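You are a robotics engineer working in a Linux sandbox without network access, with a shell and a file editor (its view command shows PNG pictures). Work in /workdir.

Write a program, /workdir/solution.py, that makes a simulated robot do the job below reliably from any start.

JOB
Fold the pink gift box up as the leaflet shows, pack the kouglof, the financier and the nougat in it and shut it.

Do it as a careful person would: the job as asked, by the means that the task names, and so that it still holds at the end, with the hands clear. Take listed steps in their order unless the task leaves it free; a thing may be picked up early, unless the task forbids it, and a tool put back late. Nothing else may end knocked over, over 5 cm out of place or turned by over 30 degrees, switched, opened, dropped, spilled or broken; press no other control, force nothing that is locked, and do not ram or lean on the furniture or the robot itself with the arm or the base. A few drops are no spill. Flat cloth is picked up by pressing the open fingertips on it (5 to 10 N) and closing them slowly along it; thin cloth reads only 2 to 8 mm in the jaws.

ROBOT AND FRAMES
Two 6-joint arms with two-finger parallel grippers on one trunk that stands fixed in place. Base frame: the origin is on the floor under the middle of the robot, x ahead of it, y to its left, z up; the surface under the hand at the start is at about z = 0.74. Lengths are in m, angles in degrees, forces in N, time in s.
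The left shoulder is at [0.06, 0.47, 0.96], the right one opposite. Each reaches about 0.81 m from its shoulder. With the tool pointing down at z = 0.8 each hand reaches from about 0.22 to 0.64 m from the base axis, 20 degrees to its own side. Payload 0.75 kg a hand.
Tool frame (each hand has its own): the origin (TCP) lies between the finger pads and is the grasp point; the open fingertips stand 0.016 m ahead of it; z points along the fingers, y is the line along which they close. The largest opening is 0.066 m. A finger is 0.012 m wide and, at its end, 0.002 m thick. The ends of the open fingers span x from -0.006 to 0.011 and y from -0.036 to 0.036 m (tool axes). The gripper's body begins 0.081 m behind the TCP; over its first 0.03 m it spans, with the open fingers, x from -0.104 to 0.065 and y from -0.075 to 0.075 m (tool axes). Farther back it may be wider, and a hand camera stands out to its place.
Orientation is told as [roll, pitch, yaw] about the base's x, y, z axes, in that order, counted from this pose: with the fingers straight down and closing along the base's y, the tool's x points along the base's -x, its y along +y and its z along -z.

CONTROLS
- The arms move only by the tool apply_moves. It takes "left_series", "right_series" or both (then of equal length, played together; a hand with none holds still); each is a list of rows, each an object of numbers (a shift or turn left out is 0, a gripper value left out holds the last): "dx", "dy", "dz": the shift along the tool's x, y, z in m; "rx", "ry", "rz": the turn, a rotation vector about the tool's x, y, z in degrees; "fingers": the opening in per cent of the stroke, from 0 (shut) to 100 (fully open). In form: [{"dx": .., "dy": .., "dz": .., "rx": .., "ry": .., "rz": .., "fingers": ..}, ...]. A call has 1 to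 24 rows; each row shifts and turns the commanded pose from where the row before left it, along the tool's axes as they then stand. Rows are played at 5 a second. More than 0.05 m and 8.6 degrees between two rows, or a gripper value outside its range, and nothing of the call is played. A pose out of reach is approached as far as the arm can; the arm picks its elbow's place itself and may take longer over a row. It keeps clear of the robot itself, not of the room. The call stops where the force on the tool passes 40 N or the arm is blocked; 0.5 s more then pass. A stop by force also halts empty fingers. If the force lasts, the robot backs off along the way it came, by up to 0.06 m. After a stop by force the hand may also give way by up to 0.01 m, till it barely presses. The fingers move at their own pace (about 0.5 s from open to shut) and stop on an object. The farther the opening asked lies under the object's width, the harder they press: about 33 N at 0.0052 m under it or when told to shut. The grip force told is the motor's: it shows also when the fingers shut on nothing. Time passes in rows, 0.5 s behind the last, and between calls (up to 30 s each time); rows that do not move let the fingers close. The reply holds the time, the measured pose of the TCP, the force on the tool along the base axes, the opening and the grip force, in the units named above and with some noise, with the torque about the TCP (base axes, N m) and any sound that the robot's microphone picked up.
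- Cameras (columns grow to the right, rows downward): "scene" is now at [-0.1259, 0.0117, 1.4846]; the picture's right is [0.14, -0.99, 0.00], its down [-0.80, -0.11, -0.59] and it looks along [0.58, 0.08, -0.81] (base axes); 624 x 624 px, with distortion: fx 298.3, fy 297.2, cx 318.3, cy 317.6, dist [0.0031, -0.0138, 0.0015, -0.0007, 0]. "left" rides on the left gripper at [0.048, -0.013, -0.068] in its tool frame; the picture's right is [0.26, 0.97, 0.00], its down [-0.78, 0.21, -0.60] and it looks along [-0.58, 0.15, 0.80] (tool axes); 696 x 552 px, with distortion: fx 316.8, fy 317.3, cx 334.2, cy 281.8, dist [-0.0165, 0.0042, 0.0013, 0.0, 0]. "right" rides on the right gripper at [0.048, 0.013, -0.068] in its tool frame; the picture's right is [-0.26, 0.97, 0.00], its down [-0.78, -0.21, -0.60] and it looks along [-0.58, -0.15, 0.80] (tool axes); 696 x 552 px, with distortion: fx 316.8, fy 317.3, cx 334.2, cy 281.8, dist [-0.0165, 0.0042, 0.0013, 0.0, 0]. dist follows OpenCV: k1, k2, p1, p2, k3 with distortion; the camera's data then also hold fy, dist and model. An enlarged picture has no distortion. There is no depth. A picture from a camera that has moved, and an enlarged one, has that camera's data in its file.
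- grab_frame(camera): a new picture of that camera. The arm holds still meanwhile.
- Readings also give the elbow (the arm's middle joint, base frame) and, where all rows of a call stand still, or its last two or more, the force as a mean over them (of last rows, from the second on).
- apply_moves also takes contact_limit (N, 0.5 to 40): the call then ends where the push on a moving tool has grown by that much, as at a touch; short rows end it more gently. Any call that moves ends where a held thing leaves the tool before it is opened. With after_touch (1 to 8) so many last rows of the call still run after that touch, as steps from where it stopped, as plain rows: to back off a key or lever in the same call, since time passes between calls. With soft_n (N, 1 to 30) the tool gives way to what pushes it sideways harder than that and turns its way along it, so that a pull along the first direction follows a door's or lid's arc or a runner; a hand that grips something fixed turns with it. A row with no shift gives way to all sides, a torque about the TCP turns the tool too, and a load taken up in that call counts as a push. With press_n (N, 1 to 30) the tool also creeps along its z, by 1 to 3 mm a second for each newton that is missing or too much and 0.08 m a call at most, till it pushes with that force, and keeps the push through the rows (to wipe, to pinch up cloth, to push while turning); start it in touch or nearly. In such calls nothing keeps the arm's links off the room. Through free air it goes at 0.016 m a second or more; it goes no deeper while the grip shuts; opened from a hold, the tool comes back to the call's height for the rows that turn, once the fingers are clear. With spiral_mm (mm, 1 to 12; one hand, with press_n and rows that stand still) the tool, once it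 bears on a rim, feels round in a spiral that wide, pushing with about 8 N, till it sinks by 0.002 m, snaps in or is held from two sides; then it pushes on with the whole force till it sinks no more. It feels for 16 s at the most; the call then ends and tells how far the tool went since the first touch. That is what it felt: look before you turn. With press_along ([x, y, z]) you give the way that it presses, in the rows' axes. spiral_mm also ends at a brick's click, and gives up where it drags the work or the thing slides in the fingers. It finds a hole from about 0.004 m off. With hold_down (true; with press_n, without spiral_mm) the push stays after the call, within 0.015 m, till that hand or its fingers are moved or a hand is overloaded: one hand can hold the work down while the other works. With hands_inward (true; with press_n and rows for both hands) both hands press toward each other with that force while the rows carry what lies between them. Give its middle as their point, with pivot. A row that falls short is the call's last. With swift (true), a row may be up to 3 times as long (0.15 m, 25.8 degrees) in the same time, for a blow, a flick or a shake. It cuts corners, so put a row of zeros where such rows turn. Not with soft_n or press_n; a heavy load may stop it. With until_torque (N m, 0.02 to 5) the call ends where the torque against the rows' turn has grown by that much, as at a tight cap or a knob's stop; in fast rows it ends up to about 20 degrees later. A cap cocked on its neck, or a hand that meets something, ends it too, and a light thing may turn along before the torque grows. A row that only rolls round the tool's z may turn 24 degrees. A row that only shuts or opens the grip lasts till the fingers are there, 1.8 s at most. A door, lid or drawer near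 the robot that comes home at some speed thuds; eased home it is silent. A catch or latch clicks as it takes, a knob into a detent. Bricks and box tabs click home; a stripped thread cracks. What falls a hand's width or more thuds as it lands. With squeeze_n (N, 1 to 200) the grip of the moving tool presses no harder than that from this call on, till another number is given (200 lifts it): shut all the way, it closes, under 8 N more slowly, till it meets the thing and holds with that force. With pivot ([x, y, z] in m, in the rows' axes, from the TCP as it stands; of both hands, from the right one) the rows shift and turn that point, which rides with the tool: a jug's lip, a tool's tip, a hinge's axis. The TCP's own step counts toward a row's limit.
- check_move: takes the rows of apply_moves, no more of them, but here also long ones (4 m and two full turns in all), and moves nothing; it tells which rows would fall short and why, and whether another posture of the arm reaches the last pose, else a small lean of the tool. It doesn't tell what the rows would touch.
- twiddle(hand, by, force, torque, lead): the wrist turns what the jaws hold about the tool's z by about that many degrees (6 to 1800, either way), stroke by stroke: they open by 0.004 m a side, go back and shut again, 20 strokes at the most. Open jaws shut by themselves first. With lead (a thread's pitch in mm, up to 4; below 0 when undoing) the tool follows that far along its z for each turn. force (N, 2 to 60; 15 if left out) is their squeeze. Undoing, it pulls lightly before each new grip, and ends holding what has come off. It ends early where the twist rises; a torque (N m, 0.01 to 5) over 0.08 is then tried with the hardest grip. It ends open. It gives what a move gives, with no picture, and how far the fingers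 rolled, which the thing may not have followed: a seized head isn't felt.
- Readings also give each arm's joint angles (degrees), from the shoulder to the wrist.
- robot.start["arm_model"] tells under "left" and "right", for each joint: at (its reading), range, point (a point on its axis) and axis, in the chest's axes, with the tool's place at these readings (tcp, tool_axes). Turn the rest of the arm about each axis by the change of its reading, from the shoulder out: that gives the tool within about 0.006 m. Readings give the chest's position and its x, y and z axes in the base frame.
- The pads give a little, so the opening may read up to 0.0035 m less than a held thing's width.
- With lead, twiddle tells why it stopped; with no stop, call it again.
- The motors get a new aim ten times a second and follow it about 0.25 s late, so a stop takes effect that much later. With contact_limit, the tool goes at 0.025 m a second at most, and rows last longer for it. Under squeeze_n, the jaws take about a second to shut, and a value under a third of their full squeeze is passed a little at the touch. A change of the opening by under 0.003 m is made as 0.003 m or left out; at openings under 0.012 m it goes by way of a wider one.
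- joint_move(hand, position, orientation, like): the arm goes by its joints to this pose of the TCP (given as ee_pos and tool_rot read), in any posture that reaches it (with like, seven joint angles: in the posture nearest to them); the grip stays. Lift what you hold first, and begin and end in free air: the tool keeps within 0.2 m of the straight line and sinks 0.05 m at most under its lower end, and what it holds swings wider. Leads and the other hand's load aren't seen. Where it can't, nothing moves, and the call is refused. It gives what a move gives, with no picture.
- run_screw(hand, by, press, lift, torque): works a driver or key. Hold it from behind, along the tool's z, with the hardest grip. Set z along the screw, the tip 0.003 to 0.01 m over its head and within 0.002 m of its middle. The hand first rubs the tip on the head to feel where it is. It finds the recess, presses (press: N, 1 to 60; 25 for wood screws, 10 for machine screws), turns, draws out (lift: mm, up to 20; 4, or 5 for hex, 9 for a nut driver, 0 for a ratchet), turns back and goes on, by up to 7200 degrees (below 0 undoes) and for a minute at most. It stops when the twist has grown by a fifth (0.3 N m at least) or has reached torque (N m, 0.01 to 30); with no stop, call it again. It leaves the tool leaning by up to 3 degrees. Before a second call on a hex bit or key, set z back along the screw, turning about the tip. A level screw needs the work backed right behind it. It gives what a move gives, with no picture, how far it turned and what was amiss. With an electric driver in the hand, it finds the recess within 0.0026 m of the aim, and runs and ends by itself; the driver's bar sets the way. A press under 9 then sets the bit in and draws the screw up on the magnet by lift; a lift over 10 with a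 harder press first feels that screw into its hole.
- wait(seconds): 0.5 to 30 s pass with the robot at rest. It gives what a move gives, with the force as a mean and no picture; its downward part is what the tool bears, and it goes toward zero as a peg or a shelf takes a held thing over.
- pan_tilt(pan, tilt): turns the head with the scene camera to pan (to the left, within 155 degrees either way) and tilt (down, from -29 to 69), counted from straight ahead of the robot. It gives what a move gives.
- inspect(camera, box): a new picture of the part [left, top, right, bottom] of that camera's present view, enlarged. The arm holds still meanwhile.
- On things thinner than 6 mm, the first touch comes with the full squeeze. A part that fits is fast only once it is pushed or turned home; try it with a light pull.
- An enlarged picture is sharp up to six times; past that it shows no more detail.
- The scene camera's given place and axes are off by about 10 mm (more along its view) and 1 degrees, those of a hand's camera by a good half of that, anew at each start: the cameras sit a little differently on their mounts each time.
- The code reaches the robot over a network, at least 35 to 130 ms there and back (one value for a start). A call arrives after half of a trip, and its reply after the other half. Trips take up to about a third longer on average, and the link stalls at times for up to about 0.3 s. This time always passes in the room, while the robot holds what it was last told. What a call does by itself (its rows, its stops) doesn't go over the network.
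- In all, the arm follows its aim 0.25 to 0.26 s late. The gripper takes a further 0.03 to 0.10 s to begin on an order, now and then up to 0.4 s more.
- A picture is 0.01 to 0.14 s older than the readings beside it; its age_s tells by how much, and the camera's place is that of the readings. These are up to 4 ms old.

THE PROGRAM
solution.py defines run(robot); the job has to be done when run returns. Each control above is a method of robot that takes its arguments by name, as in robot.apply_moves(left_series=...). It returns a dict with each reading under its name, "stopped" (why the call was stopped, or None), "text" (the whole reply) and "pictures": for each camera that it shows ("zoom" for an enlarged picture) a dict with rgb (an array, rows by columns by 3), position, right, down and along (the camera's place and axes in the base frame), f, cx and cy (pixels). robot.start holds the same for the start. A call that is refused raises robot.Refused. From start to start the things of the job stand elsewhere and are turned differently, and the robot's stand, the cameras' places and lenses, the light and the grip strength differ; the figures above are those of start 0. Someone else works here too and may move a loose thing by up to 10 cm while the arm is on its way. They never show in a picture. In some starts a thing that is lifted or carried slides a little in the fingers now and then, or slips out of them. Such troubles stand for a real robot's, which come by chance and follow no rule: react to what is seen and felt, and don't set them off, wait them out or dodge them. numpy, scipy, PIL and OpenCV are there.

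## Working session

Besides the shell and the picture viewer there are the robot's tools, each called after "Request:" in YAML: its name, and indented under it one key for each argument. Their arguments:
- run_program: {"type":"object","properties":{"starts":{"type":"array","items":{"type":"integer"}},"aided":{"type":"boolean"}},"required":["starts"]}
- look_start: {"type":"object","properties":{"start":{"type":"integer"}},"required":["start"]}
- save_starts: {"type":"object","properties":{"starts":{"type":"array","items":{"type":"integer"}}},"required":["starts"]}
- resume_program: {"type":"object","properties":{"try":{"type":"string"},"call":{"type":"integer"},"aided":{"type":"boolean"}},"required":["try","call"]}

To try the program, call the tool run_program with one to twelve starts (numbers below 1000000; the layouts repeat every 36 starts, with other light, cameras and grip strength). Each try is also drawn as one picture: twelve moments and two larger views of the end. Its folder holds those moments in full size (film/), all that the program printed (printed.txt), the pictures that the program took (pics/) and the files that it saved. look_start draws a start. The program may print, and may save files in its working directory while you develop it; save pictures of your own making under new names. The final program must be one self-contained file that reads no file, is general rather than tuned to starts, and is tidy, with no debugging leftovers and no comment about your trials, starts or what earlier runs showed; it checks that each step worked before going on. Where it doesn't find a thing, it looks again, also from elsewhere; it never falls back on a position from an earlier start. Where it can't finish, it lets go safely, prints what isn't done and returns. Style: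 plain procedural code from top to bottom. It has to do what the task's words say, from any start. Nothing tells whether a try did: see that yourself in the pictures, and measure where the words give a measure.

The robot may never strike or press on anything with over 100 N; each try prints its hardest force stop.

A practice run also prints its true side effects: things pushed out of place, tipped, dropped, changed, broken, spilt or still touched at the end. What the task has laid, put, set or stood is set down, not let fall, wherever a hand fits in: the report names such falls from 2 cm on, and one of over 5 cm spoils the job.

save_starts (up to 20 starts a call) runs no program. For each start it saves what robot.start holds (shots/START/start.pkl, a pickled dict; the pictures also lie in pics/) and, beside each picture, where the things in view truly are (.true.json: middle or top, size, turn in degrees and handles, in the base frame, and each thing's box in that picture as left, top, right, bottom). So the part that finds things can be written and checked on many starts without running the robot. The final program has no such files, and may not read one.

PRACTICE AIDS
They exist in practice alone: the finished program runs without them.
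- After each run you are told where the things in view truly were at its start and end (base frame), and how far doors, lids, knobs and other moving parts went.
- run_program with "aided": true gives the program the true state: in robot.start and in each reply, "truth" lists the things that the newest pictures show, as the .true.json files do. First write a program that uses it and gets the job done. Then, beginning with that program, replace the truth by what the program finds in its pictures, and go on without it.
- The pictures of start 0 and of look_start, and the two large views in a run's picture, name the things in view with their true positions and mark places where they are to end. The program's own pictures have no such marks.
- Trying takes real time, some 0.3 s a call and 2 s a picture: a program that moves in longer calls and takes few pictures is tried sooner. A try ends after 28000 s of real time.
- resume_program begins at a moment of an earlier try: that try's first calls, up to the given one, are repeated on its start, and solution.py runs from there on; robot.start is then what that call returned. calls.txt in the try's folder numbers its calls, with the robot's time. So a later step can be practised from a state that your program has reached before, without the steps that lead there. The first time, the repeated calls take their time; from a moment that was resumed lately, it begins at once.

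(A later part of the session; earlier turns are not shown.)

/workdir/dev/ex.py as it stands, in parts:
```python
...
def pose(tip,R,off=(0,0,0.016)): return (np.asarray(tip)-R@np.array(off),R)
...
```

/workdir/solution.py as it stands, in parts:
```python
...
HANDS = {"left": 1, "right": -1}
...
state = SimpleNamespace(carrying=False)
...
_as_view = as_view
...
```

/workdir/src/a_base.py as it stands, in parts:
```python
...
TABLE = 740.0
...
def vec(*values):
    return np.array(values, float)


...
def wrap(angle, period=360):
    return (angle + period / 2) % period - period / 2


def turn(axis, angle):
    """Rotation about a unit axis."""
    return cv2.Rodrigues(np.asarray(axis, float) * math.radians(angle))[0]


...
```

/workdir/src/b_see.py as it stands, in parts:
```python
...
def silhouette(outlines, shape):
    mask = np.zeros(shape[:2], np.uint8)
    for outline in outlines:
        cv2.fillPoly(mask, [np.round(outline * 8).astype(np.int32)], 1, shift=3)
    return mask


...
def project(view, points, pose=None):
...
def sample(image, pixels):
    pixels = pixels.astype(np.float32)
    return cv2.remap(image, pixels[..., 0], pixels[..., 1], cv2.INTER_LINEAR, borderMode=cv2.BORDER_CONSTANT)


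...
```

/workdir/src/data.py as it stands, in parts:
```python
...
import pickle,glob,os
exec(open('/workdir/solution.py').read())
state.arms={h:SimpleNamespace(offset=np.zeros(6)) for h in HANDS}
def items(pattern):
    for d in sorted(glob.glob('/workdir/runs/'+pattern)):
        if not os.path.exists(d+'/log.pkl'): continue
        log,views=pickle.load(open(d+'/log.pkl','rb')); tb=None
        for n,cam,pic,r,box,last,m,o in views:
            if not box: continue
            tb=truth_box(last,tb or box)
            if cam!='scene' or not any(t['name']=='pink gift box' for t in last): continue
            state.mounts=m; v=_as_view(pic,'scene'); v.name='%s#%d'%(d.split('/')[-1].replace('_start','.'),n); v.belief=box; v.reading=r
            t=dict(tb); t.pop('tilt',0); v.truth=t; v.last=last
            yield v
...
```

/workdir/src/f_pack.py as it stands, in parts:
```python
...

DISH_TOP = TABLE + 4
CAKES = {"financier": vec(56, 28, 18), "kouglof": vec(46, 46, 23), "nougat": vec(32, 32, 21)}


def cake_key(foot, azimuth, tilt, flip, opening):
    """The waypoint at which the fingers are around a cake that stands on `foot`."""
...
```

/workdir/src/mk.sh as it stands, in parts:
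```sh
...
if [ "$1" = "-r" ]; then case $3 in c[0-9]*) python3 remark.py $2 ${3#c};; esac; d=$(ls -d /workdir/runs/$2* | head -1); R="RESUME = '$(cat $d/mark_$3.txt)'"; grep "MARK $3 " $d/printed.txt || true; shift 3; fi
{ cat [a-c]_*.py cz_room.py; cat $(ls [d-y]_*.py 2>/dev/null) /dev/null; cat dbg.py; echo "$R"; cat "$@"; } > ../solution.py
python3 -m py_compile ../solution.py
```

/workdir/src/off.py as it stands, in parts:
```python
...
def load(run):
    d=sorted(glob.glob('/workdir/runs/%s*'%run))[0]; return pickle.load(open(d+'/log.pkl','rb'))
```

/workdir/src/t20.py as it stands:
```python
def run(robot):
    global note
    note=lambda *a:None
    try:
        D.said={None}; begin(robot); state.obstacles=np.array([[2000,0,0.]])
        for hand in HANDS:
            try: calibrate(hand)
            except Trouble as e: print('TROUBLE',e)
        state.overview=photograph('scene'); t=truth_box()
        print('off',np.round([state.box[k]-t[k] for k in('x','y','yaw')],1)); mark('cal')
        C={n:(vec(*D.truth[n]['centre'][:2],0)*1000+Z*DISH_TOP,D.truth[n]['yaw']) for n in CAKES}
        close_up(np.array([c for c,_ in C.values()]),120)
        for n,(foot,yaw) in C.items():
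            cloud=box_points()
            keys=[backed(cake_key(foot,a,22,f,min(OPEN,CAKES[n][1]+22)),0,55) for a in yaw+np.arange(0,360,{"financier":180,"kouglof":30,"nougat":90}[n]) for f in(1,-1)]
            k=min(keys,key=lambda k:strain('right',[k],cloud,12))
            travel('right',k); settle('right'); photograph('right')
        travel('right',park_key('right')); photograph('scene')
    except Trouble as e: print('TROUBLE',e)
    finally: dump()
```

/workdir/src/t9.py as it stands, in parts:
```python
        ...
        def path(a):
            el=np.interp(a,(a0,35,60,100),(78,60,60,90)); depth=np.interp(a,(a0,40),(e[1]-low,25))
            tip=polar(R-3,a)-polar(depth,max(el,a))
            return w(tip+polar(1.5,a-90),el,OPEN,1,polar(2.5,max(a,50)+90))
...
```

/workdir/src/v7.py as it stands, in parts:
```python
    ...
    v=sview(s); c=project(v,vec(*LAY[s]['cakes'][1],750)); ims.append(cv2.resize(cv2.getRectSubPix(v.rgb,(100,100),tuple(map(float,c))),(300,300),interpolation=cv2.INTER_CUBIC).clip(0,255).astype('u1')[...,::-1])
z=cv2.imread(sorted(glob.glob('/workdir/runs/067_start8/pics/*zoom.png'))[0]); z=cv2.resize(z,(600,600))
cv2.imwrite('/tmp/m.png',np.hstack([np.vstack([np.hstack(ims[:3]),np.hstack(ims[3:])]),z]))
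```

Request:
run_program:
  starts: [0,3,7,10,11,13,14,16]
  aided: true

```text
start 0: the program ran to its end; ended at 113 s after 59 calls; force stops 0; side effects: none; picture: runs/069_start0/film.png
truly, at the start (base frame, m): pink gift box middle [0.347, 0.216, 0.741], turned -121.0 degrees; kouglof middle [0.437, -0.078, 0.755], turned 116.0 degrees; pink gift box inside top [0.35, 0.214, 0.743], turned -121.0 degrees; financier middle [0.365, -0.113, 0.753], turned 116.0 degrees; nougat middle [0.293, -0.147, 0.754], turned 116.0 degrees; pink gift box back wall middle [0.416, 0.174, 0.741], turned to -0.0 degrees (shut 90.0, open 0.0); pink gift box front wall middle [0.278, 0.257, 0.741], turned to 0.0 degrees (shut 90.0, open 0.0); pink gift box right outer wall middle [0.276, 0.098, 0.741], turned to -0.0 degrees (shut 90.0, open 0.0); pink gift box right back ear middle [0.349, 0.066, 0.741], turned to 0.0 degrees (shut 90.0, open 0.0); pink gift box lid middle [0.483, 0.133, 0.741], turned to -0.0 degrees (shut 90.0, open 0.0); gold cake dish middle [0.365, -0.113, 0.744], turned 116.0 degrees; pink gift box left outer wall middle [0.418, 0.333, 0.741], turned to -0.0 degrees (shut 90.0, open 0.0); pink gift box left back ear middle [0.48, 0.284, 0.741], turned to 0.0 degrees (shut 90.0, open 0.0); pink gift box right front ear middle [0.213, 0.148, 0.741], turned to -0.0 degrees (shut 90.0, open 0.0); pink gift box left front ear middle [0.345, 0.366, 0.741], turned to -0.0 degrees (shut 90.0, open 0.0); pink gift box right wall top middle [0.259, 0.07, 0.741], turned to -0.0 degrees (shut 90.0, open 0.0)
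truly, at the end (base frame, m): pink gift box middle [0.347, 0.216, 0.741], turned -121.0 degrees; kouglof middle [0.437, -0.078, 0.755], turned 116.0 degrees; pink gift box inside top [0.35, 0.214, 0.743], turned -121.0 degrees; financier middle [0.365, -0.113, 0.753], turned 116.0 degrees; nougat middle [0.293, -0.147, 0.754], turned 116.0 degrees; pink gift box left front ear middle [0.345, 0.366, 0.741], turned to -0.0 degrees (shut 90.0, open 0.0); twine spool middle [0.365, -0.29, 0.757], turned 180.0 degrees; pink gift box front wall middle [0.278, 0.257, 0.741], turned to 0.0 degrees (shut 90.0, open 0.0); pink gift box left outer wall middle [0.418, 0.333, 0.741], turned to -0.0 degrees (shut 90.0, open 0.0); pink gift box left wall top middle [0.435, 0.361, 0.741], turned to -0.0 degrees (shut 90.0, open 0.0); pink gift box left inner wall middle [0.451, 0.388, 0.741], turned to -0.0 degrees (shut 90.0, open 0.0); twine spool middle [0.485, -0.29, 0.757], turned 180.0 degrees; pink gift box left back ear middle [0.48, 0.284, 0.741], turned to 0.0 degrees (shut 90.0, open 0.0); slate platter middle [0.435, 0.67, 0.743], turned -90.0 degrees; pink gift box right front ear middle [0.213, 0.148, 0.741], turned to -0.0 degrees (shut 90.0, open 0.0); pink gift box back wall middle [0.416, 0.174, 0.741], turned to -0.0 degrees (shut 90.0, open 0.0)
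truly, parts that move: pink gift box back wall turns from 90 (shut) to 0 (open) degrees: -0 at the start, -0 to -0 on the way, -0 at the end; pink gift box front wall turns from 90 (shut) to 0 (open) degrees: 0 at the start, 0 to 0 on the way, 0 at the end; pink gift box right outer wall turns from 90 (shut) to 0 (open) degrees: -0 at the start, -0 to -0 on the way, -0 at the end; pink gift box right back ear turns from 90 (shut) to 0 (open) degrees: 0 at the start, 0 to 0 on the way, 0 at the end; pink gift box lid turns from 90 (shut) to 0 (open) degrees: -0 at the start, -0 to -0 on the way, -0 at the end; pink gift box left outer wall turns from 90 (shut) to 0 (open) degrees: -0 at the start, -0 to -0 on the way, -0 at the end; pink gift box left back ear turns from 90 (shut) to 0 (open) degrees: 0 at the start, 0 to 0 on the way, 0 at the end; pink gift box right front ear turns from 90 (shut) to 0 (open) degrees: -0 at the start, -0 to -0 on the way, -0 at the end
left 9 misfit 0.43 0.70 [ 1.3  0.1 -0.6 -0.1 -1.4  0.5]
right 18 misfit 0.44 0.78 [-0.9  0.1 -0.1 -0.4  3.1 -0.3]
off [ 3.8 -7.2 -1.4]
MARK cal call 44 clock 89.6 real 98

start 3: the program ran to its end; ended at 116 s after 60 calls; force stops 0; side effects: none; picture: runs/069_start3/film.png
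truly, at the start (base frame, m): pink gift box middle [0.305, 0.18, 0.741], turned -99.0 degrees; kouglof middle [0.383, -0.097, 0.755], turned -81.0 degrees; pink gift box inside top [0.309, 0.18, 0.743], turned -99.0 degrees; financier middle [0.462, -0.085, 0.753], turned -81.0 degrees; nougat middle [0.541, -0.073, 0.754], turned -81.0 degrees; pink gift box right inner wall middle [0.274, -0.019, 0.741], turned to 0.0 degrees (shut 90.0, open 0.0); pink gift box right wall top middle [0.279, 0.012, 0.741], turned to -0.0 degrees (shut 90.0, open 0.0); gold cake dish middle [0.462, -0.085, 0.744], turned -81.0 degrees; pink gift box right back ear middle [0.364, 0.042, 0.741], turned to 0.0 degrees (shut 90.0, open 0.0); pink gift box right outer wall middle [0.284, 0.044, 0.741], turned to -0.0 degrees (shut 90.0, open 0.0); pink gift box right lid wing middle [0.445, 0.04, 0.741], turned to 0.0 degrees (shut 90.0, open 0.0); pink gift box back wall middle [0.384, 0.168, 0.741], turned to -0.0 degrees (shut 90.0, open 0.0); pink gift box left back ear middle [0.402, 0.294, 0.741], turned to 0.0 degrees (shut 90.0, open 0.0); pink gift box lid middle [0.462, 0.156, 0.741], turned to -0.0 degrees (shut 90.0, open 0.0); pink gift box left outer wall middle [0.325, 0.316, 0.741], turned to -0.0 degrees (shut 90.0, open 0.0); pink gift box right front ear middle [0.207, 0.066, 0.741], turned to -0.0 degrees (shut 90.0, open 0.0)
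truly, at the end (base frame, m): pink gift box middle [0.305, 0.18, 0.741], turned -99.0 degrees; kouglof middle [0.383, -0.097, 0.755], turned -81.0 degrees; pink gift box inside top [0.309, 0.18, 0.743], turned -99.0 degrees; financier middle [0.491, -0.075, 0.753], turned -81.0 degrees; nougat middle [0.541, -0.073, 0.754], turned -81.0 degrees; pink gift box left inner wall middle [0.335, 0.379, 0.741], turned to -0.0 degrees (shut 90.0, open 0.0); pink gift box left wall top middle [0.33, 0.348, 0.741], turned to -0.0 degrees (shut 90.0, open 0.0); pink gift box left front ear middle [0.245, 0.318, 0.741], turned to -0.0 degrees (shut 90.0, open 0.0); pink gift box left outer wall middle [0.325, 0.316, 0.741], turned to -0.0 degrees (shut 90.0, open 0.0); twine spool middle [0.415, -0.34, 0.757], turned 180.0 degrees; pink gift box left back ear middle [0.402, 0.294, 0.741], turned to 0.0 degrees (shut 90.0, open 0.0); pink gift box front wall middle [0.225, 0.192, 0.741], turned to 0.0 degrees (shut 90.0, open 0.0); pink gift box left lid wing middle [0.48, 0.273, 0.741], turned to 0.0 degrees (shut 90.0, open 0.0); twine spool middle [0.535, -0.34, 0.757], turned 180.0 degrees; pink gift box back wall middle [0.384, 0.168, 0.741], turned to -0.0 degrees (shut 90.0, open 0.0); slate platter middle [0.485, 0.62, 0.743], turned -90.0 degrees
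truly, parts that move: pink gift box right inner wall turns from 90 (shut) to 0 (open) degrees: 0 at the start, 0 to 0 on the way, 0 at the end; pink gift box right wall top turns from 90 (shut) to 0 (open) degrees: -0 at the start, -0 to -0 on the way, -0 at the end; pink gift box right back ear turns from 90 (shut) to 0 (open) degrees: 0 at the start, 0 to 0 on the way, 0 at the end; pink gift box right outer wall turns from 90 (shut) to 0 (open) degrees: -0 at the start, -0 to -0 on the way, -0 at the end; pink gift box right lid wing turns from 90 (shut) to 0 (open) degrees: 0 at the start, 0 to 0 on the way, 0 at the end; pink gift box back wall turns from 90 (shut) to 0 (open) degrees: -0 at the start, -0 to -0 on the way, -0 at the end; pink gift box left back ear turns from 90 (shut) to 0 (open) degrees: 0 at the start, 0 to 0 on the way, 0 at the end; pink gift box lid turns from 90 (shut) to 0 (open) degrees: -0 at the start, -0 to -0 on the way, -0 at the end
left 9 misfit 0.46 0.68 [-0.3 -0.4  0.   2.3  0.1 -1.4]
right 18 misfit 0.43 0.73 [-0.1 -0.3  0.3  0.4 -0.7  0.1]
off [ 1.1 -0.8  0.9]
MARK cal call 43 clock 83.3 real 93

start 7: the program ran to its end; ended at 108 s after 59 calls; force stops 0; side effects: none; picture: runs/069_start7/film.png
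truly, at the start (base frame, m): pink gift box middle [0.244, 0.147, 0.741], turned -112.0 degrees; kouglof middle [0.436, -0.186, 0.755], turned 107.0 degrees; pink gift box inside top [0.248, 0.145, 0.743], turned -112.0 degrees; financier middle [0.36, -0.209, 0.753], turned 107.0 degrees; nougat middle [0.283, -0.232, 0.754], turned 107.0 degrees; gold cake dish middle [0.36, -0.209, 0.744], turned 107.0 degrees; twine spool middle [0.435, -0.44, 0.757], turned 180.0 degrees; pink gift box back wall middle [0.319, 0.116, 0.741], turned to -0.0 degrees (shut 90.0, open 0.0); twine spool middle [0.315, -0.44, 0.757], turned 180.0 degrees; pink gift box lid middle [0.392, 0.087, 0.741], turned to -0.0 degrees (shut 90.0, open 0.0); pink gift box left back ear middle [0.365, 0.235, 0.741], turned to 0.0 degrees (shut 90.0, open 0.0); pink gift box left lid wing middle [0.437, 0.196, 0.741], turned to 0.0 degrees (shut 90.0, open 0.0); pink gift box right back ear middle [0.27, -0.001, 0.741], turned to 0.0 degrees (shut 90.0, open 0.0); pink gift box tuck flap middle [0.462, 0.059, 0.741], turned to -0.0 degrees (shut 90.0, open 0.0); pink gift box right lid wing middle [0.348, -0.023, 0.741], turned to 0.0 degrees (shut 90.0, open 0.0); pink gift box left outer wall middle [0.296, 0.274, 0.741], turned to -0.0 degrees (shut 90.0, open 0.0)
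truly, at the end (base frame, m): pink gift box middle [0.244, 0.147, 0.741], turned -112.0 degrees; kouglof middle [0.436, -0.186, 0.755], turned 107.0 degrees; pink gift box inside top [0.248, 0.145, 0.743], turned -112.0 degrees; financier middle [0.36, -0.209, 0.753], turned 107.0 degrees; nougat middle [0.283, -0.232, 0.754], turned 107.0 degrees; twine spool middle [0.315, -0.44, 0.757], turned 180.0 degrees; pink gift box left inner wall middle [0.32, 0.333, 0.741], turned to -0.0 degrees (shut 90.0, open 0.0); pink gift box left wall top middle [0.308, 0.304, 0.741], turned to -0.0 degrees (shut 90.0, open 0.0); twine spool middle [0.435, -0.44, 0.757], turned 180.0 degrees; slate platter middle [0.385, 0.52, 0.743], turned -90.0 degrees; pink gift box left front ear middle [0.219, 0.294, 0.741], turned to -0.0 degrees (shut 90.0, open 0.0); pink gift box left outer wall middle [0.296, 0.274, 0.741], turned to -0.0 degrees (shut 90.0, open 0.0); pink gift box left back ear middle [0.365, 0.235, 0.741], turned to 0.0 degrees (shut 90.0, open 0.0); gold cake dish middle [0.36, -0.209, 0.744], turned 107.0 degrees; pink gift box front wall middle [0.17, 0.177, 0.741], turned to 0.0 degrees (shut 90.0, open 0.0); pink gift box left lid wing middle [0.437, 0.196, 0.741], turned to 0.0 degrees (shut 90.0, open 0.0)
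truly, parts that move: pink gift box back wall turns from 90 (shut) to 0 (open) degrees: -0 at the start, -0 to -0 on the way, -0 at the end; pink gift box lid turns from 90 (shut) to 0 (open) degrees: -0 at the start, -0 to -0 on the way, -0 at the end; pink gift box left back ear turns from 90 (shut) to 0 (open) degrees: 0 at the start, 0 to 0 on the way, 0 at the end; pink gift box left lid wing turns from 90 (shut) to 0 (open) degrees: 0 at the start, 0 to 0 on the way, 0 at the end; pink gift box right back ear turns from 90 (shut) to 0 (open) degrees: 0 at the start, 0 to 0 on the way, 0 at the end; pink gift box tuck flap turns from 90 (shut) to 0 (open) degrees: -0 at the start, -0 to -0 on the way, -0 at the end; pink gift box right lid wing turns from 90 (shut) to 0 (open) degrees: 0 at the start, 0 to 0 on the way, 0 at the end; pink gift box left outer wall turns from 90 (shut) to 0 (open) degrees: -0 at the start, -0 to -0 on the way, -0 at the end
left 9 misfit 0.60 0.89 [-0.1 -0.1 -0.2 -0.1  1.9  1.3]
right 17 misfit 0.45 0.87 [ 0.8  0.2 -0.3 -1.1  0.1 -2. ]
off [-2.4 -0.5  0.4]
MARK cal call 43 clock 85.6 real 96

start 10: the program ran to its end; ended at 107 s after 59 calls; force stops 0; side effects: none; picture: runs/069_start10/film.png
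truly, at the start (base frame, m): pink gift box middle [0.218, 0.032, 0.741], turned -80.0 degrees; kouglof middle [0.492, -0.294, 0.755], turned 64.0 degrees; pink gift box inside top [0.221, 0.033, 0.743], turned -80.0 degrees; financier middle [0.42, -0.259, 0.753], turned 64.0 degrees; nougat middle [0.348, -0.224, 0.754], turned 64.0 degrees; twine spool middle [0.435, -0.44, 0.757], turned 180.0 degrees; pink gift box back wall middle [0.297, 0.046, 0.741], turned to -0.0 degrees (shut 90.0, open 0.0); pink gift box right back ear middle [0.318, -0.08, 0.741], turned to 0.0 degrees (shut 90.0, open 0.0); twine spool middle [0.315, -0.44, 0.757], turned 180.0 degrees; pink gift box right outer wall middle [0.242, -0.104, 0.741], turned to -0.0 degrees (shut 90.0, open 0.0); pink gift box lid middle [0.375, 0.06, 0.741], turned to -0.0 degrees (shut 90.0, open 0.0); pink gift box right lid wing middle [0.395, -0.057, 0.741], turned to 0.0 degrees (shut 90.0, open 0.0); pink gift box right wall top middle [0.247, -0.135, 0.741], turned to -0.0 degrees (shut 90.0, open 0.0); pink gift box right inner wall middle [0.253, -0.166, 0.741], turned to -0.0 degrees (shut 90.0, open 0.0); gold cake dish middle [0.42, -0.259, 0.744], turned 64.0 degrees; pink gift box tuck flap middle [0.449, 0.073, 0.741], turned to -0.0 degrees (shut 90.0, open 0.0)
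truly, at the end (base frame, m): pink gift box middle [0.218, 0.032, 0.741], turned -80.0 degrees; kouglof middle [0.492, -0.294, 0.755], turned 64.0 degrees; pink gift box inside top [0.221, 0.033, 0.743], turned -80.0 degrees; financier middle [0.42, -0.259, 0.753], turned 64.0 degrees; nougat middle [0.348, -0.224, 0.754], turned 64.0 degrees; twine spool middle [0.315, -0.44, 0.757], turned 180.0 degrees; slate platter middle [0.385, 0.52, 0.743], turned -90.0 degrees; twine spool middle [0.435, -0.44, 0.757], turned 180.0 degrees; pink gift box left inner wall middle [0.182, 0.23, 0.741], turned to 0.0 degrees (shut 90.0, open 0.0); gold cake dish middle [0.42, -0.259, 0.744], turned 64.0 degrees; pink gift box left wall top middle [0.188, 0.199, 0.741], turned to -0.0 degrees (shut 90.0, open 0.0); pink gift box left back ear middle [0.273, 0.171, 0.741], turned to 0.0 degrees (shut 90.0, open 0.0); pink gift box right inner wall middle [0.253, -0.166, 0.741], turned to -0.0 degrees (shut 90.0, open 0.0); pink gift box left lid wing middle [0.354, 0.176, 0.741], turned to 0.0 degrees (shut 90.0, open 0.0); pink gift box left outer wall middle [0.194, 0.167, 0.741], turned to -0.0 degrees (shut 90.0, open 0.0); pink gift box right wall top middle [0.247, -0.135, 0.741], turned to -0.0 degrees (shut 90.0, open 0.0)
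truly, parts that move: pink gift box back wall turns from 90 (shut) to 0 (open) degrees: -0 at the start, -0 to -0 on the way, -0 at the end; pink gift box right back ear turns from 90 (shut) to 0 (open) degrees: 0 at the start, 0 to 0 on the way, 0 at the end; pink gift box right outer wall turns from 90 (shut) to 0 (open) degrees: -0 at the start, -0 to -0 on the way, -0 at the end; pink gift box lid turns from 90 (shut) to 0 (open) degrees: -0 at the start, -0 to -0 on the way, -0 at the end; pink gift box right lid wing turns from 90 (shut) to 0 (open) degrees: 0 at the start, 0 to 0 on the way, 0 at the end; pink gift box right wall top turns from 90 (shut) to 0 (open) degrees: -0 at the start, -0 to -0 on the way, -0 at the end; pink gift box right inner wall turns from 90 (shut) to 0 (open) degrees: -0 at the start, -0 to -0 on the way, -0 at the end; pink gift box tuck flap turns from 90 (shut) to 0 (open) degrees: -0 at the start, -0 to -0 on the way, -0 at the end
left 9 misfit 0.75 1.04 [ 0.3  0.   0.1 -1.9  0.1 -1.7]
right 18 misfit 0.53 1.10 [ 0.4 -0.1 -0.1 -0.2 -0.4  1.7]
off [0.3 0.1 0.3]
MARK cal call 43 clock 85.6 real 96

start 11: the program ran to its end; ended at 115 s after 59 calls; force stops 0; side effects: none; picture: runs/069_start11/film.png
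truly, at the start (base frame, m): pink gift box middle [0.318, 0.246, 0.741], turned -98.0 degrees; kouglof middle [0.568, -0.216, 0.755], turned 14.0 degrees; pink gift box inside top [0.322, 0.245, 0.743], turned -98.0 degrees; financier middle [0.548, -0.138, 0.753], turned 14.0 degrees; nougat middle [0.528, -0.061, 0.754], turned 14.0 degrees; gold cake dish middle [0.548, -0.138, 0.744], turned 14.0 degrees; twine spool middle [0.415, -0.34, 0.757], turned 180.0 degrees; pink gift box right inner wall middle [0.289, 0.046, 0.741], turned to 0.0 degrees (shut 90.0, open 0.0); twine spool middle [0.535, -0.34, 0.757], turned 180.0 degrees; pink gift box right wall top middle [0.293, 0.078, 0.741], turned to -0.0 degrees (shut 90.0, open 0.0); pink gift box right back ear middle [0.378, 0.108, 0.741], turned to 0.0 degrees (shut 90.0, open 0.0); pink gift box right outer wall middle [0.298, 0.11, 0.741], turned to -0.0 degrees (shut 90.0, open 0.0); pink gift box right lid wing middle [0.459, 0.106, 0.741], turned to 0.0 degrees (shut 90.0, open 0.0); pink gift box right front ear middle [0.221, 0.131, 0.741], turned to -0.0 degrees (shut 90.0, open 0.0); pink gift box front wall middle [0.238, 0.257, 0.741], turned to 0.0 degrees (shut 90.0, open 0.0); pink gift box back wall middle [0.398, 0.234, 0.741], turned to -0.0 degrees (shut 90.0, open 0.0)
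truly, at the end (base frame, m): pink gift box middle [0.318, 0.246, 0.741], turned -98.0 degrees; kouglof middle [0.568, -0.216, 0.755], turned 14.0 degrees; pink gift box inside top [0.322, 0.245, 0.743], turned -98.0 degrees; financier middle [0.548, -0.138, 0.753], turned 14.0 degrees; nougat middle [0.528, -0.061, 0.754], turned 14.0 degrees; pink gift box left front ear middle [0.258, 0.383, 0.741], turned to -0.0 degrees (shut 90.0, open 0.0); pink gift box left wall top middle [0.343, 0.414, 0.741], turned to -0.0 degrees (shut 90.0, open 0.0); pink gift box left inner wall middle [0.347, 0.445, 0.741], turned to -0.0 degrees (shut 90.0, open 0.0); pink gift box left outer wall middle [0.338, 0.382, 0.741], turned to -0.0 degrees (shut 90.0, open 0.0); twine spool middle [0.415, -0.34, 0.757], turned 180.0 degrees; pink gift box left back ear middle [0.415, 0.36, 0.741], turned to 0.0 degrees (shut 90.0, open 0.0); pink gift box front wall middle [0.238, 0.257, 0.741], turned to 0.0 degrees (shut 90.0, open 0.0); pink gift box back wall middle [0.398, 0.234, 0.741], turned to -0.0 degrees (shut 90.0, open 0.0); pink gift box left lid wing middle [0.493, 0.339, 0.741], turned to 0.0 degrees (shut 90.0, open 0.0); twine spool middle [0.535, -0.34, 0.757], turned 180.0 degrees; slate platter middle [0.485, 0.62, 0.743], turned -90.0 degrees
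truly, parts that move: pink gift box right inner wall turns from 90 (shut) to 0 (open) degrees: 0 at the start, 0 to 0 on the way, 0 at the end; pink gift box right wall top turns from 90 (shut) to 0 (open) degrees: -0 at the start, -0 to -0 on the way, -0 at the end; pink gift box right back ear turns from 90 (shut) to 0 (open) degrees: 0 at the start, 0 to 0 on the way, 0 at the end; pink gift box right outer wall turns from 90 (shut) to 0 (open) degrees: -0 at the start, -0 to -0 on the way, -0 at the end; pink gift box right lid wing turns from 90 (shut) to 0 (open) degrees: 0 at the start, 0 to 0 on the way, 0 at the end; pink gift box right front ear turns from 90 (shut) to 0 (open) degrees: -0 at the start, -0 to -0 on the way, -0 at the end; pink gift box front wall turns from 90 (shut) to 0 (open) degrees: 0 at the start, 0 to 0 on the way, 0 at the end; pink gift box back wall turns from 90 (shut) to 0 (open) degrees: -0 at the start, -0 to -0 on the way, -0 at the end
left 9 misfit 0.49 0.77 [ 0.4 -0.2  0.1  0.1  0.1  2.9]
right 18 misfit 0.48 0.81 [-1.3 -0.2  0.4  2.8  1.3  0.6]
off [-2.5 -1.6 -0.3]
MARK cal call 44 clock 86.3 real 94

start 13: the program ran to its end; ended at 73 s after 39 calls; force stops 0; side effects: none; picture: runs/069_start13/film.png
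truly, at the start (base frame, m): pink gift box middle [0.455, 0.234, 0.741], turned -52.0 degrees; kouglof middle [0.574, -0.133, 0.755], turned 65.0 degrees; pink gift box inside top [0.459, 0.237, 0.743], turned -52.0 degrees; financier middle [0.502, -0.099, 0.753], turned 65.0 degrees; nougat middle [0.43, -0.064, 0.754], turned 65.0 degrees; pink gift box front wall middle [0.392, 0.185, 0.741], turned to 0.0 degrees (shut 90.0, open 0.0); pink gift box left front ear middle [0.315, 0.285, 0.741], turned to -0.0 degrees (shut 90.0, open 0.0); pink gift box left outer wall middle [0.37, 0.342, 0.741], turned to -0.0 degrees (shut 90.0, open 0.0); gold cake dish middle [0.502, -0.099, 0.744], turned 65.0 degrees; pink gift box left wall top middle [0.35, 0.368, 0.741], turned to -0.0 degrees (shut 90.0, open 0.0); pink gift box left inner wall middle [0.331, 0.392, 0.741], turned to -0.0 degrees (shut 90.0, open 0.0); pink gift box left back ear middle [0.439, 0.383, 0.741], turned to 0.0 degrees (shut 90.0, open 0.0); pink gift box back wall middle [0.519, 0.284, 0.741], turned to -0.0 degrees (shut 90.0, open 0.0); twine spool middle [0.465, -0.29, 0.757], turned 180.0 degrees; pink gift box right front ear middle [0.472, 0.085, 0.741], turned to -0.0 degrees (shut 90.0, open 0.0); pink gift box right outer wall middle [0.541, 0.126, 0.741], turned to -0.0 degrees (shut 90.0, open 0.0)
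truly, at the end (base frame, m): pink gift box middle [0.455, 0.234, 0.741], turned -52.0 degrees; kouglof middle [0.574, -0.133, 0.755], turned 65.0 degrees; pink gift box inside top [0.459, 0.237, 0.743], turned -52.0 degrees; financier middle [0.502, -0.099, 0.753], turned 65.0 degrees; nougat middle [0.43, -0.064, 0.754], turned 65.0 degrees; pink gift box left inner wall middle [0.331, 0.392, 0.741], turned to -0.0 degrees (shut 90.0, open 0.0); pink gift box left wall top middle [0.35, 0.368, 0.741], turned to -0.0 degrees (shut 90.0, open 0.0); pink gift box left outer wall middle [0.37, 0.342, 0.741], turned to -0.0 degrees (shut 90.0, open 0.0); pink gift box left front ear middle [0.315, 0.285, 0.741], turned to -0.0 degrees (shut 90.0, open 0.0); pink gift box left back ear middle [0.439, 0.383, 0.741], turned to 0.0 degrees (shut 90.0, open 0.0); twine spool middle [0.465, -0.29, 0.757], turned 180.0 degrees; pink gift box left lid wing middle [0.508, 0.426, 0.741], turned to 0.0 degrees (shut 90.0, open 0.0); pink gift box front wall middle [0.392, 0.185, 0.741], turned to 0.0 degrees (shut 90.0, open 0.0); pink gift box back wall middle [0.519, 0.284, 0.741], turned to -0.0 degrees (shut 90.0, open 0.0); pink gift box lid middle [0.581, 0.333, 0.741], turned to -0.0 degrees (shut 90.0, open 0.0); twine spool middle [0.585, -0.29, 0.757], turned 180.0 degrees
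truly, parts that move: pink gift box front wall turns from 90 (shut) to 0 (open) degrees: 0 at the start, 0 to 0 on the way, 0 at the end; pink gift box left front ear turns from 90 (shut) to 0 (open) degrees: -0 at the start, -0 to -0 on the way, -0 at the end; pink gift box left outer wall turns from 90 (shut) to 0 (open) degrees: -0 at the start, -0 to -0 on the way, -0 at the end; pink gift box left wall top turns from 90 (shut) to 0 (open) degrees: -0 at the start, -0 to -0 on the way, -0 at the end; pink gift box left inner wall turns from 90 (shut) to 0 (open) degrees: -0 at the start, -0 to -0 on the way, -0 at the end; pink gift box left back ear turns from 90 (shut) to 0 (open) degrees: 0 at the start, 0 to 0 on the way, 0 at the end; pink gift box back wall turns from 90 (shut) to 0 (open) degrees: -0 at the start, -0 to -0 on the way, -0 at the end; pink gift box right front ear turns from 90 (shut) to 0 (open) degrees: -0 at the start, -0 to -0 on the way, -0 at the end
left 9 misfit 0.40 0.58 [-1.   0.  -0.2  0.1  2.2 -0.1]
TROUBLE the right hand cannot look at the blank
off [1. 6. 2.]
MARK cal call 25 clock 43.4 real 49

start 14: the program ran to its end; ended at 117 s after 63 calls; force stops 0; side effects: none; picture: runs/069_start14/film.png
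truly, at the start (base frame, m): pink gift box middle [0.346, 0.164, 0.741], turned -97.0 degrees; kouglof middle [0.529, -0.226, 0.755], turned -2.0 degrees; pink gift box inside top [0.35, 0.164, 0.743], turned -97.0 degrees; financier middle [0.531, -0.146, 0.753], turned -2.0 degrees; nougat middle [0.534, -0.066, 0.754], turned -2.0 degrees; pink gift box back wall middle [0.426, 0.154, 0.741], turned to -0.0 degrees (shut 90.0, open 0.0); pink gift box left outer wall middle [0.364, 0.3, 0.741], turned to -0.0 degrees (shut 90.0, open 0.0); pink gift box front wall middle [0.267, 0.174, 0.741], turned to 0.0 degrees (shut 90.0, open 0.0); pink gift box left back ear middle [0.441, 0.28, 0.741], turned to 0.0 degrees (shut 90.0, open 0.0); pink gift box left front ear middle [0.284, 0.301, 0.741], turned to -0.0 degrees (shut 90.0, open 0.0); pink gift box left wall top middle [0.368, 0.333, 0.741], turned to -0.0 degrees (shut 90.0, open 0.0); pink gift box lid middle [0.504, 0.143, 0.741], turned to -0.0 degrees (shut 90.0, open 0.0); pink gift box left inner wall middle [0.372, 0.364, 0.741], turned to -0.0 degrees (shut 90.0, open 0.0); pink gift box left lid wing middle [0.52, 0.26, 0.741], turned to 0.0 degrees (shut 90.0, open 0.0); pink gift box right outer wall middle [0.329, 0.028, 0.741], turned to -0.0 degrees (shut 90.0, open 0.0); pink gift box right back ear middle [0.408, 0.028, 0.741], turned to 0.0 degrees (shut 90.0, open 0.0)
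truly, at the end (base frame, m): pink gift box middle [0.346, 0.164, 0.741], turned -97.0 degrees; kouglof middle [0.529, -0.226, 0.755], turned -2.0 degrees; pink gift box inside top [0.35, 0.164, 0.743], turned -97.0 degrees; financier middle [0.531, -0.146, 0.753], turned -2.0 degrees; nougat middle [0.534, -0.066, 0.754], turned -2.0 degrees; twine spool middle [0.365, -0.39, 0.757], turned 180.0 degrees; pink gift box left inner wall middle [0.372, 0.364, 0.741], turned to -0.0 degrees (shut 90.0, open 0.0); pink gift box left front ear middle [0.284, 0.301, 0.741], turned to -0.0 degrees (shut 90.0, open 0.0); pink gift box left wall top middle [0.368, 0.333, 0.741], turned to -0.0 degrees (shut 90.0, open 0.0); pink gift box left outer wall middle [0.364, 0.3, 0.741], turned to -0.0 degrees (shut 90.0, open 0.0); twine spool middle [0.485, -0.39, 0.757], turned 180.0 degrees; slate platter middle [0.435, 0.57, 0.743], turned -90.0 degrees; pink gift box left back ear middle [0.441, 0.28, 0.741], turned to 0.0 degrees (shut 90.0, open 0.0); pink gift box front wall middle [0.267, 0.174, 0.741], turned to 0.0 degrees (shut 90.0, open 0.0); pink gift box left lid wing middle [0.52, 0.26, 0.741], turned to 0.0 degrees (shut 90.0, open 0.0); pink gift box back wall middle [0.426, 0.154, 0.741], turned to -0.0 degrees (shut 90.0, open 0.0)
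truly, parts that move: pink gift box back wall turns from 90 (shut) to 0 (open) degrees: -0 at the start, -0 to -0 on the way, -0 at the end; pink gift box left outer wall turns from 90 (shut) to 0 (open) degrees: -0 at the start, -0 to -0 on the way, -0 at the end; pink gift box front wall turns from 90 (shut) to 0 (open) degrees: 0 at the start, 0 to 0 on the way, 0 at the end; pink gift box left back ear turns from 90 (shut) to 0 (open) degrees: 0 at the start, 0 to 0 on the way, 0 at the end; pink gift box left front ear turns from 90 (shut) to 0 (open) degrees: -0 at the start, -0 to -0 on the way, -0 at the end; pink gift box left wall top turns from 90 (shut) to 0 (open) degrees: -0 at the start, -0 to -0 on the way, -0 at the end; pink gift box lid turns from 90 (shut) to 0 (open) degrees: -0 at the start, -0 to -0 on the way, -0 at the end; pink gift box left inner wall turns from 90 (shut) to 0 (open) degrees: -0 at the start, -0 to -0 on the way, -0 at the end
left 9 misfit 0.46 0.71 [ 0.3 -0.5  0.   0.9 -0.9 -0. ]
right 18 misfit 0.41 0.69 [-0.6 -0.2  0.1  1.  -1.1  3.7]
off [ 6.9 -1.  -0.5]
MARK cal call 43 clock 81.6 real 92

start 16: the program ran to its end; ended at 64 s after 42 calls; force stops 0; side effects: none; picture: runs/069_start16/film.png
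truly, at the start (base frame, m): pink gift box middle [0.381, 0.31, 0.741], turned -92.0 degrees; kouglof middle [0.471, -0.126, 0.755], turned 70.0 degrees; pink gift box inside top [0.385, 0.31, 0.743], turned -92.0 degrees; financier middle [0.396, -0.099, 0.753], turned 70.0 degrees; nougat middle [0.321, -0.072, 0.754], turned 70.0 degrees; gold cake dish middle [0.396, -0.099, 0.744], turned 70.0 degrees; pink gift box right inner wall middle [0.375, 0.109, 0.741], turned to 0.0 degrees (shut 90.0, open 0.0); pink gift box right wall top middle [0.376, 0.14, 0.741], turned to -0.0 degrees (shut 90.0, open 0.0); pink gift box front wall middle [0.301, 0.312, 0.741], turned to 0.0 degrees (shut 90.0, open 0.0); pink gift box right outer wall middle [0.377, 0.173, 0.741], turned to -0.0 degrees (shut 90.0, open 0.0); pink gift box right front ear middle [0.298, 0.185, 0.741], turned to -0.0 degrees (shut 90.0, open 0.0); pink gift box left front ear middle [0.305, 0.44, 0.741], turned to -0.0 degrees (shut 90.0, open 0.0); pink gift box back wall middle [0.462, 0.308, 0.741], turned to -0.0 degrees (shut 90.0, open 0.0); pink gift box right back ear middle [0.456, 0.181, 0.741], turned to 0.0 degrees (shut 90.0, open 0.0); pink gift box left outer wall middle [0.385, 0.448, 0.741], turned to -0.0 degrees (shut 90.0, open 0.0); twine spool middle [0.415, -0.29, 0.757], turned 180.0 degrees
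truly, at the end (base frame, m): pink gift box middle [0.381, 0.31, 0.741], turned -92.0 degrees; kouglof middle [0.471, -0.126, 0.755], turned 70.0 degrees; pink gift box inside top [0.385, 0.31, 0.743], turned -92.0 degrees; financier middle [0.396, -0.099, 0.753], turned 70.0 degrees; nougat middle [0.321, -0.072, 0.754], turned 70.0 degrees; pink gift box left front ear middle [0.305, 0.44, 0.741], turned to -0.0 degrees (shut 90.0, open 0.0); pink gift box left outer wall middle [0.385, 0.448, 0.741], turned to -0.0 degrees (shut 90.0, open 0.0); pink gift box front wall middle [0.301, 0.312, 0.741], turned to 0.0 degrees (shut 90.0, open 0.0); pink gift box left wall top middle [0.386, 0.48, 0.741], turned to -0.0 degrees (shut 90.0, open 0.0); pink gift box left inner wall middle [0.387, 0.511, 0.741], turned to -0.0 degrees (shut 90.0, open 0.0); twine spool middle [0.415, -0.29, 0.757], turned 180.0 degrees; pink gift box left back ear middle [0.464, 0.435, 0.741], turned to 0.0 degrees (shut 90.0, open 0.0); pink gift box back wall middle [0.462, 0.308, 0.741], turned to -0.0 degrees (shut 90.0, open 0.0); pink gift box right front ear middle [0.298, 0.185, 0.741], turned to -0.0 degrees (shut 90.0, open 0.0); pink gift box left lid wing middle [0.544, 0.424, 0.741], turned to 0.0 degrees (shut 90.0, open 0.0); pink gift box right outer wall middle [0.377, 0.173, 0.741], turned to -0.0 degrees (shut 90.0, open 0.0)
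truly, parts that move: pink gift box right inner wall turns from 90 (shut) to 0 (open) degrees: 0 at the start, 0 to 0 on the way, 0 at the end; pink gift box right wall top turns from 90 (shut) to 0 (open) degrees: -0 at the start, -0 to -0 on the way, -0 at the end; pink gift box front wall turns from 90 (shut) to 0 (open) degrees: 0 at the start, 0 to 0 on the way, 0 at the end; pink gift box right outer wall turns from 90 (shut) to 0 (open) degrees: -0 at the start, -0 to -0 on the way, -0 at the end; pink gift box right front ear turns from 90 (shut) to 0 (open) degrees: -0 at the start, -0 to -0 on the way, -0 at the end; pink gift box left front ear turns from 90 (shut) to 0 (open) degrees: -0 at the start, -0 to -0 on the way, -0 at the end; pink gift box back wall turns from 90 (shut) to 0 (open) degrees: -0 at the start, -0 to -0 on the way, -0 at the end; pink gift box right back ear turns from 90 (shut) to 0 (open) degrees: 0 at the start, 0 to 0 on the way, 0 at the end
left 7 misfit 0.29 0.63 [-0.9  0.  -0.3  2.5  1.2  2.9]
TROUBLE the right hand cannot look at the blank
off [-1.  2.  2.]
MARK cal call 25 clock 42.2 real 47
```

```bash
cd /workdir/src; cat > data2.py <<'E'
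# cake / obstacle dataset
import pickle,glob,os
exec(open('/workdir/solution.py').read())
state.arms={h:SimpleNamespace(offset=np.zeros(6)) for h in HANDS}
def views(pattern,first=0):
    for d in sorted(glob.glob('/workdir/runs/'+pattern)):
        if not os.path.exists(d+'/log.pkl'): continue
        log,vs=pickle.load(open(d+'/log.pkl','rb')); T={}
        for n,cam,pic,r,box,last,m,o in vs:
            for t in last: T[t['name']]=t
            if n<first: continue
            state.mounts=m; state.reading=r
            for h in HANDS: state.arms[h].offset=o[h]
            v=_as_view(pic,cam); v.name='%s#%d'%(d.split('/')[-1].replace('_start','.'),n); v.belief=box; v.T=dict(T); v.last=last; v.n=n; v.reading=r
            yield v
E
cat > /tmp/a.py <<'E'
exec(open('/workdir/src/data2.py').read())
rows=[]
for s in (0,3,7,10,11,13,14,16):
    V=list(views('069_start%d'%s))[-5:-1]
    rows.append(np.hstack([cv2.resize(v.rgb,(round(240*v.rgb.shape[1]/v.rgb.shape[0]),240),interpolation=cv2.INTER_AREA) for v in V]))
im=np.vstack([rows[i] for i in (0,1,3,6,7)]).clip(0,255).astype('u1'); cv2.imwrite('/tmp/m.png',im[...,::-1])
E
python3 /tmp/a.py
```

```text
(no output)
```

View /tmp/m.png

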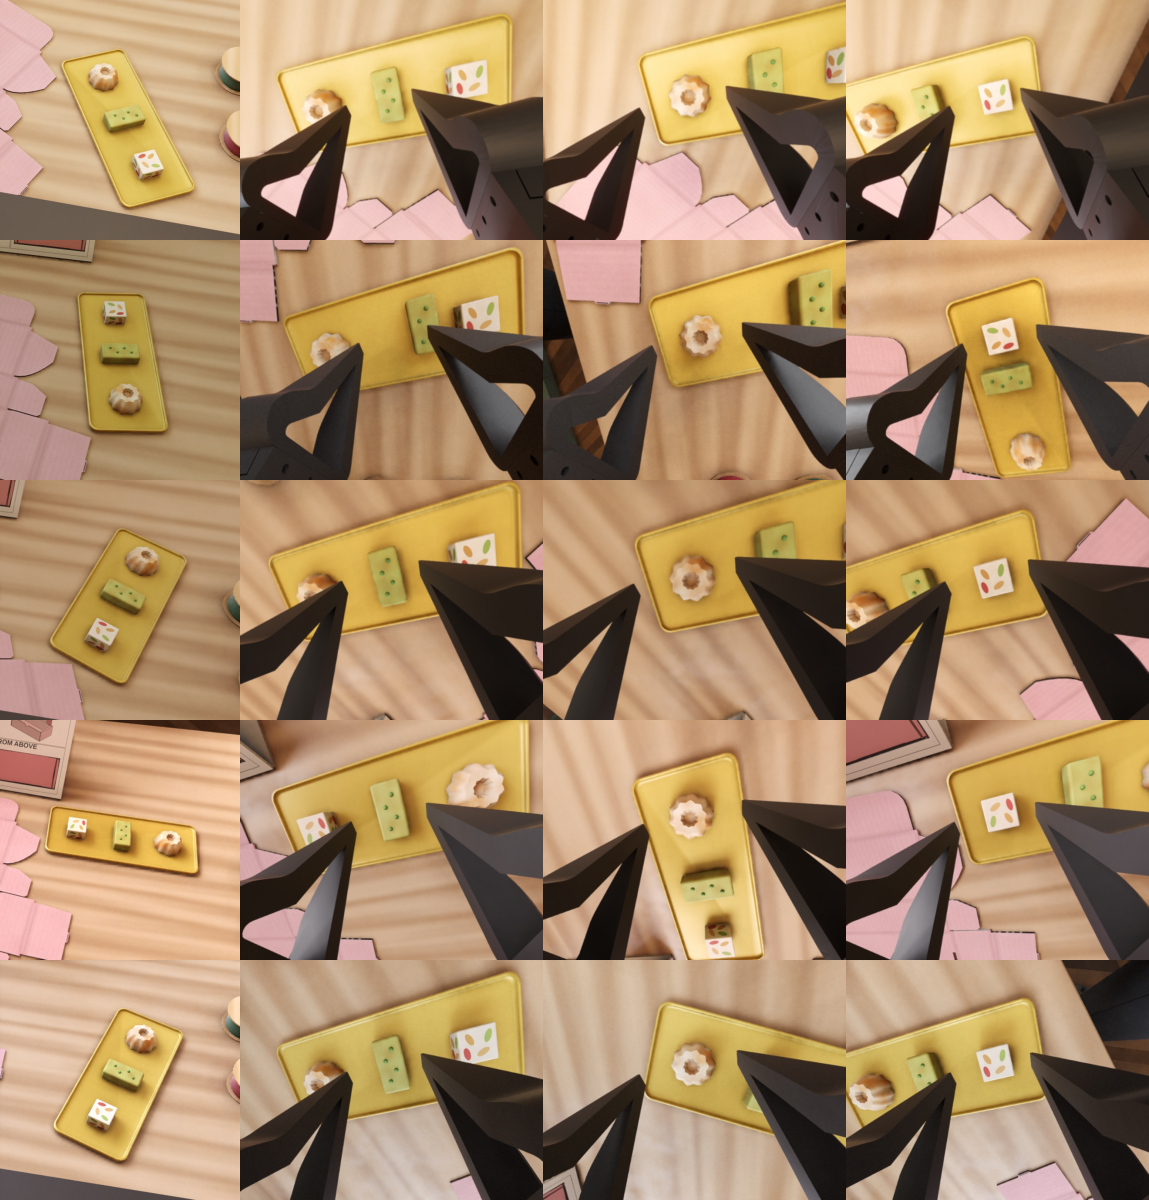

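```bash
cd /workdir/src; cat > bz_things.py <<'E'


# ---------------------------------------------------------------- the other things on the table

CAKES = {"financier": vec(56, 28, 18), "kouglof": vec(46, 46, 23), "nougat": vec(32, 32, 21)}
DISH_TOP = TABLE + 4


def top_view(view, image, centre, reach, cell):
    """A level square about `centre` as an image shows it; its columns grow with x, its rows with y."""
    grid = cell * np.arange(-(reach // cell), reach // cell + 1)
    points = centre + np.dstack([*np.meshgrid(grid, grid), np.zeros((len(grid),) * 2)])
    return sample(image, project(view, points)), points


def rectangle(centre, length, width, yaw):
    return centre + np.array([(1, 1, 0), (1, -1, 0), (-1, -1, 0), (-1, 1, 0)]) * (length / 2, width / 2, 0) @ turn(Z, yaw).T


def slopes(image, blur):
    smooth = cv2.GaussianBlur(image.astype(np.float32), (0, 0), blur)
    return np.dstack(np.gradient(smooth))


def cake_pattern(name, yaw, lean, cell):
    """The edges of a cake in a top view at the height of its top, where its foot seems shifted by `lean`."""
    half = int(44 / cell)
    if name == "kouglof":
        radius = cell * np.hypot(*np.mgrid[-half:half + 1, -half:half + 1])
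        shape = np.interp(radius, (5, 8, 15, 21), (-1.5, 1, 1, 0))
    else:
        top = rectangle(0, *CAKES[name][:2], yaw)[:, :2]
        outline = cv2.convexHull(np.r_[top, top + lean * (name == "financier")].astype(np.float32))[:, 0]
        shape = silhouette([outline / cell + half], (2 * half + 1,) * 2)
    edges = slopes(shape, 1)
    return edges / np.linalg.norm(edges, axis=2).sum()


def match_cake(view, name, near, reach):
    """The cake in a picture, within `reach` of a place: how well it matches (up to 1), its foot and its yaw."""
    height, cell = CAKES[name][2], 1 if reach < 60 else 2
    rgb, points = top_view(view, view.rgb, near + Z * height, reach + 44, cell)
    red, green, blue = np.moveaxis(np.log(rgb + 25), -1, 0)
    edges = slopes(4 * (green - red) if name == "financier" else np.minimum(green, blue), 1.2 / cell) / cell
    edges /= np.maximum(np.linalg.norm(edges, axis=2, keepdims=True), 0.025)
    lean = (view.pose[0] - near)[:2] * height / (view.pose[0] - near)[2]
    found, half = [], int(44 / cell)
    for yaw in range(0, {"financier": 180, "kouglof": 1, "nougat": 90}[name], 3 * cell):
        _, best, _, (i, j) = cv2.minMaxLoc(cv2.matchTemplate(edges, cake_pattern(name, yaw, lean, cell), cv2.TM_CCORR))
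        found.append(SimpleNamespace(quality=best, foot=points[j + half, i + half] - Z * height, yaw=yaw))
    return max(found, key=lambda cake: cake.quality)
E
sed -i 's/cat \[a-c\]_\*.py cz_room.py/cat a_base.py b_see.py bz_things.py c_cal.py cz_room.py/' mk.sh
python3 - <<'E'
s=open('f_pack.py').read()
s=s.replace('''DISH_TOP = TABLE + 4
CAKES = {"financier": vec(56, 28, 18), "kouglof": vec(46, 46, 23), "nougat": vec(32, 32, 21)}


''','')
open('f_pack.py','w').write(s)
E
./mk.sh t20.py
cat > /tmp/a.py <<'E'
exec(open('/workdir/src/data2.py').read())
for s in (0,3,7,10,11,13,14,16):
    V=list(views('069_start%d'%s))[-5:-1]; out=[]
    for i,n in enumerate(CAKES):
        t=V[0].T[n]; c=vec(*t['centre'][:2],0)*1000+Z*DISH_TOP; t0=time.time()
        a=match_cake(V[0],n,c+(30,20,0),150); a2=match_cake(V[0],n,a.foot,12); b=match_cake(V[i+1],n,a2.foot,45)
        t2=V[i+1].T[n]; c2=vec(*t2['centre'][:2],0)*1000; P={"financier":180,"kouglof":1,"nougat":90}[n]
        out.append('%s %.2f %.2f %s %+.0f | %.2f %s %+.0f'%(n[0],a.quality,a2.quality,np.round(a2.foot-c)[:2].astype(int),wrap(a2.yaw-t['yaw'],P),b.quality,np.round(b.foot-c2)[:2].astype(int),wrap(b.yaw-t2['yaw'],P)))
    print(s,*out,sep='  ;  ')
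print(time.time()-t0)
E
python3 /tmp/a.py
```

```text
0  ;  f 0.52 0.57 [92 18] -8 | 0.64 [83 -4] +85  ;  k 0.73 0.77 [-3 -6] +0 | 0.71 [-2 -6] +0  ;  n 0.78 0.94 [-3 -5] -2 | 0.93 [-4 -5] -2
3  ;  f 0.49 0.54 [97 -1] -3 | 0.49 [65 18] +3  ;  k 0.72 0.75 [2 2] +0 | 0.82 [3 1] +0  ;  n 0.83 0.97 [1 3] +0 | 0.95 [2 0] +0
7  ;  f 0.55 0.59 [88 45] -2 | 0.45 [95 12] -5  ;  k 0.73 0.78 [-1  4] +0 | 0.80 [1 4] +0  ;  n 0.76 0.93 [0 2] +1 | 0.93 [0 2] +1
10  ;  f 0.59 0.69 [ 54 -66] -88 | 0.60 [ 57 -65] +89  ;  k 0.78 0.81 [0 5] +0 | 0.79 [2 3] +0  ;  n 0.74 0.96 [0 2] -1 | 0.94 [1 1] +2
11  ;  f 0.54 0.68 [0 2] -2 | 0.49 [19 22] +88  ;  k 0.78 0.81 [-6  4] +0 | 0.82 [-3 -2] +0  ;  n 0.80 0.96 [-4  1] -2 | 0.93 [-3 -1] -2
13  ;  f 0.49 0.54 [ 48 -95] -86 | 0.57 [ 67 -99] -83  ;  k 0.76 0.79 [ 4 12] +0 | 0.66 [4 7] +0  ;  n 0.77 0.97 [3 7] -2 | 0.69 [2 6] -2
14  ;  f 0.70 0.87 [9 0] -1 | 0.74 [ 6 -1] +2  ;  k 0.75 0.80 [5 3] +0 | 0.79 [5 0] +0  ;  n 0.83 0.97 [5 0] +2 | 0.95 [ 6 -1] +2
16  ;  f 0.53 0.65 [ 62 -60] -88 | 0.60 [ 65 -55] -88  ;  k 0.76 0.80 [1 5] +0 | 0.83 [2 7] +0  ;  n 0.76 0.97 [1 1] +2 | 0.96 [1 5] +2
0.1960744857788086
```

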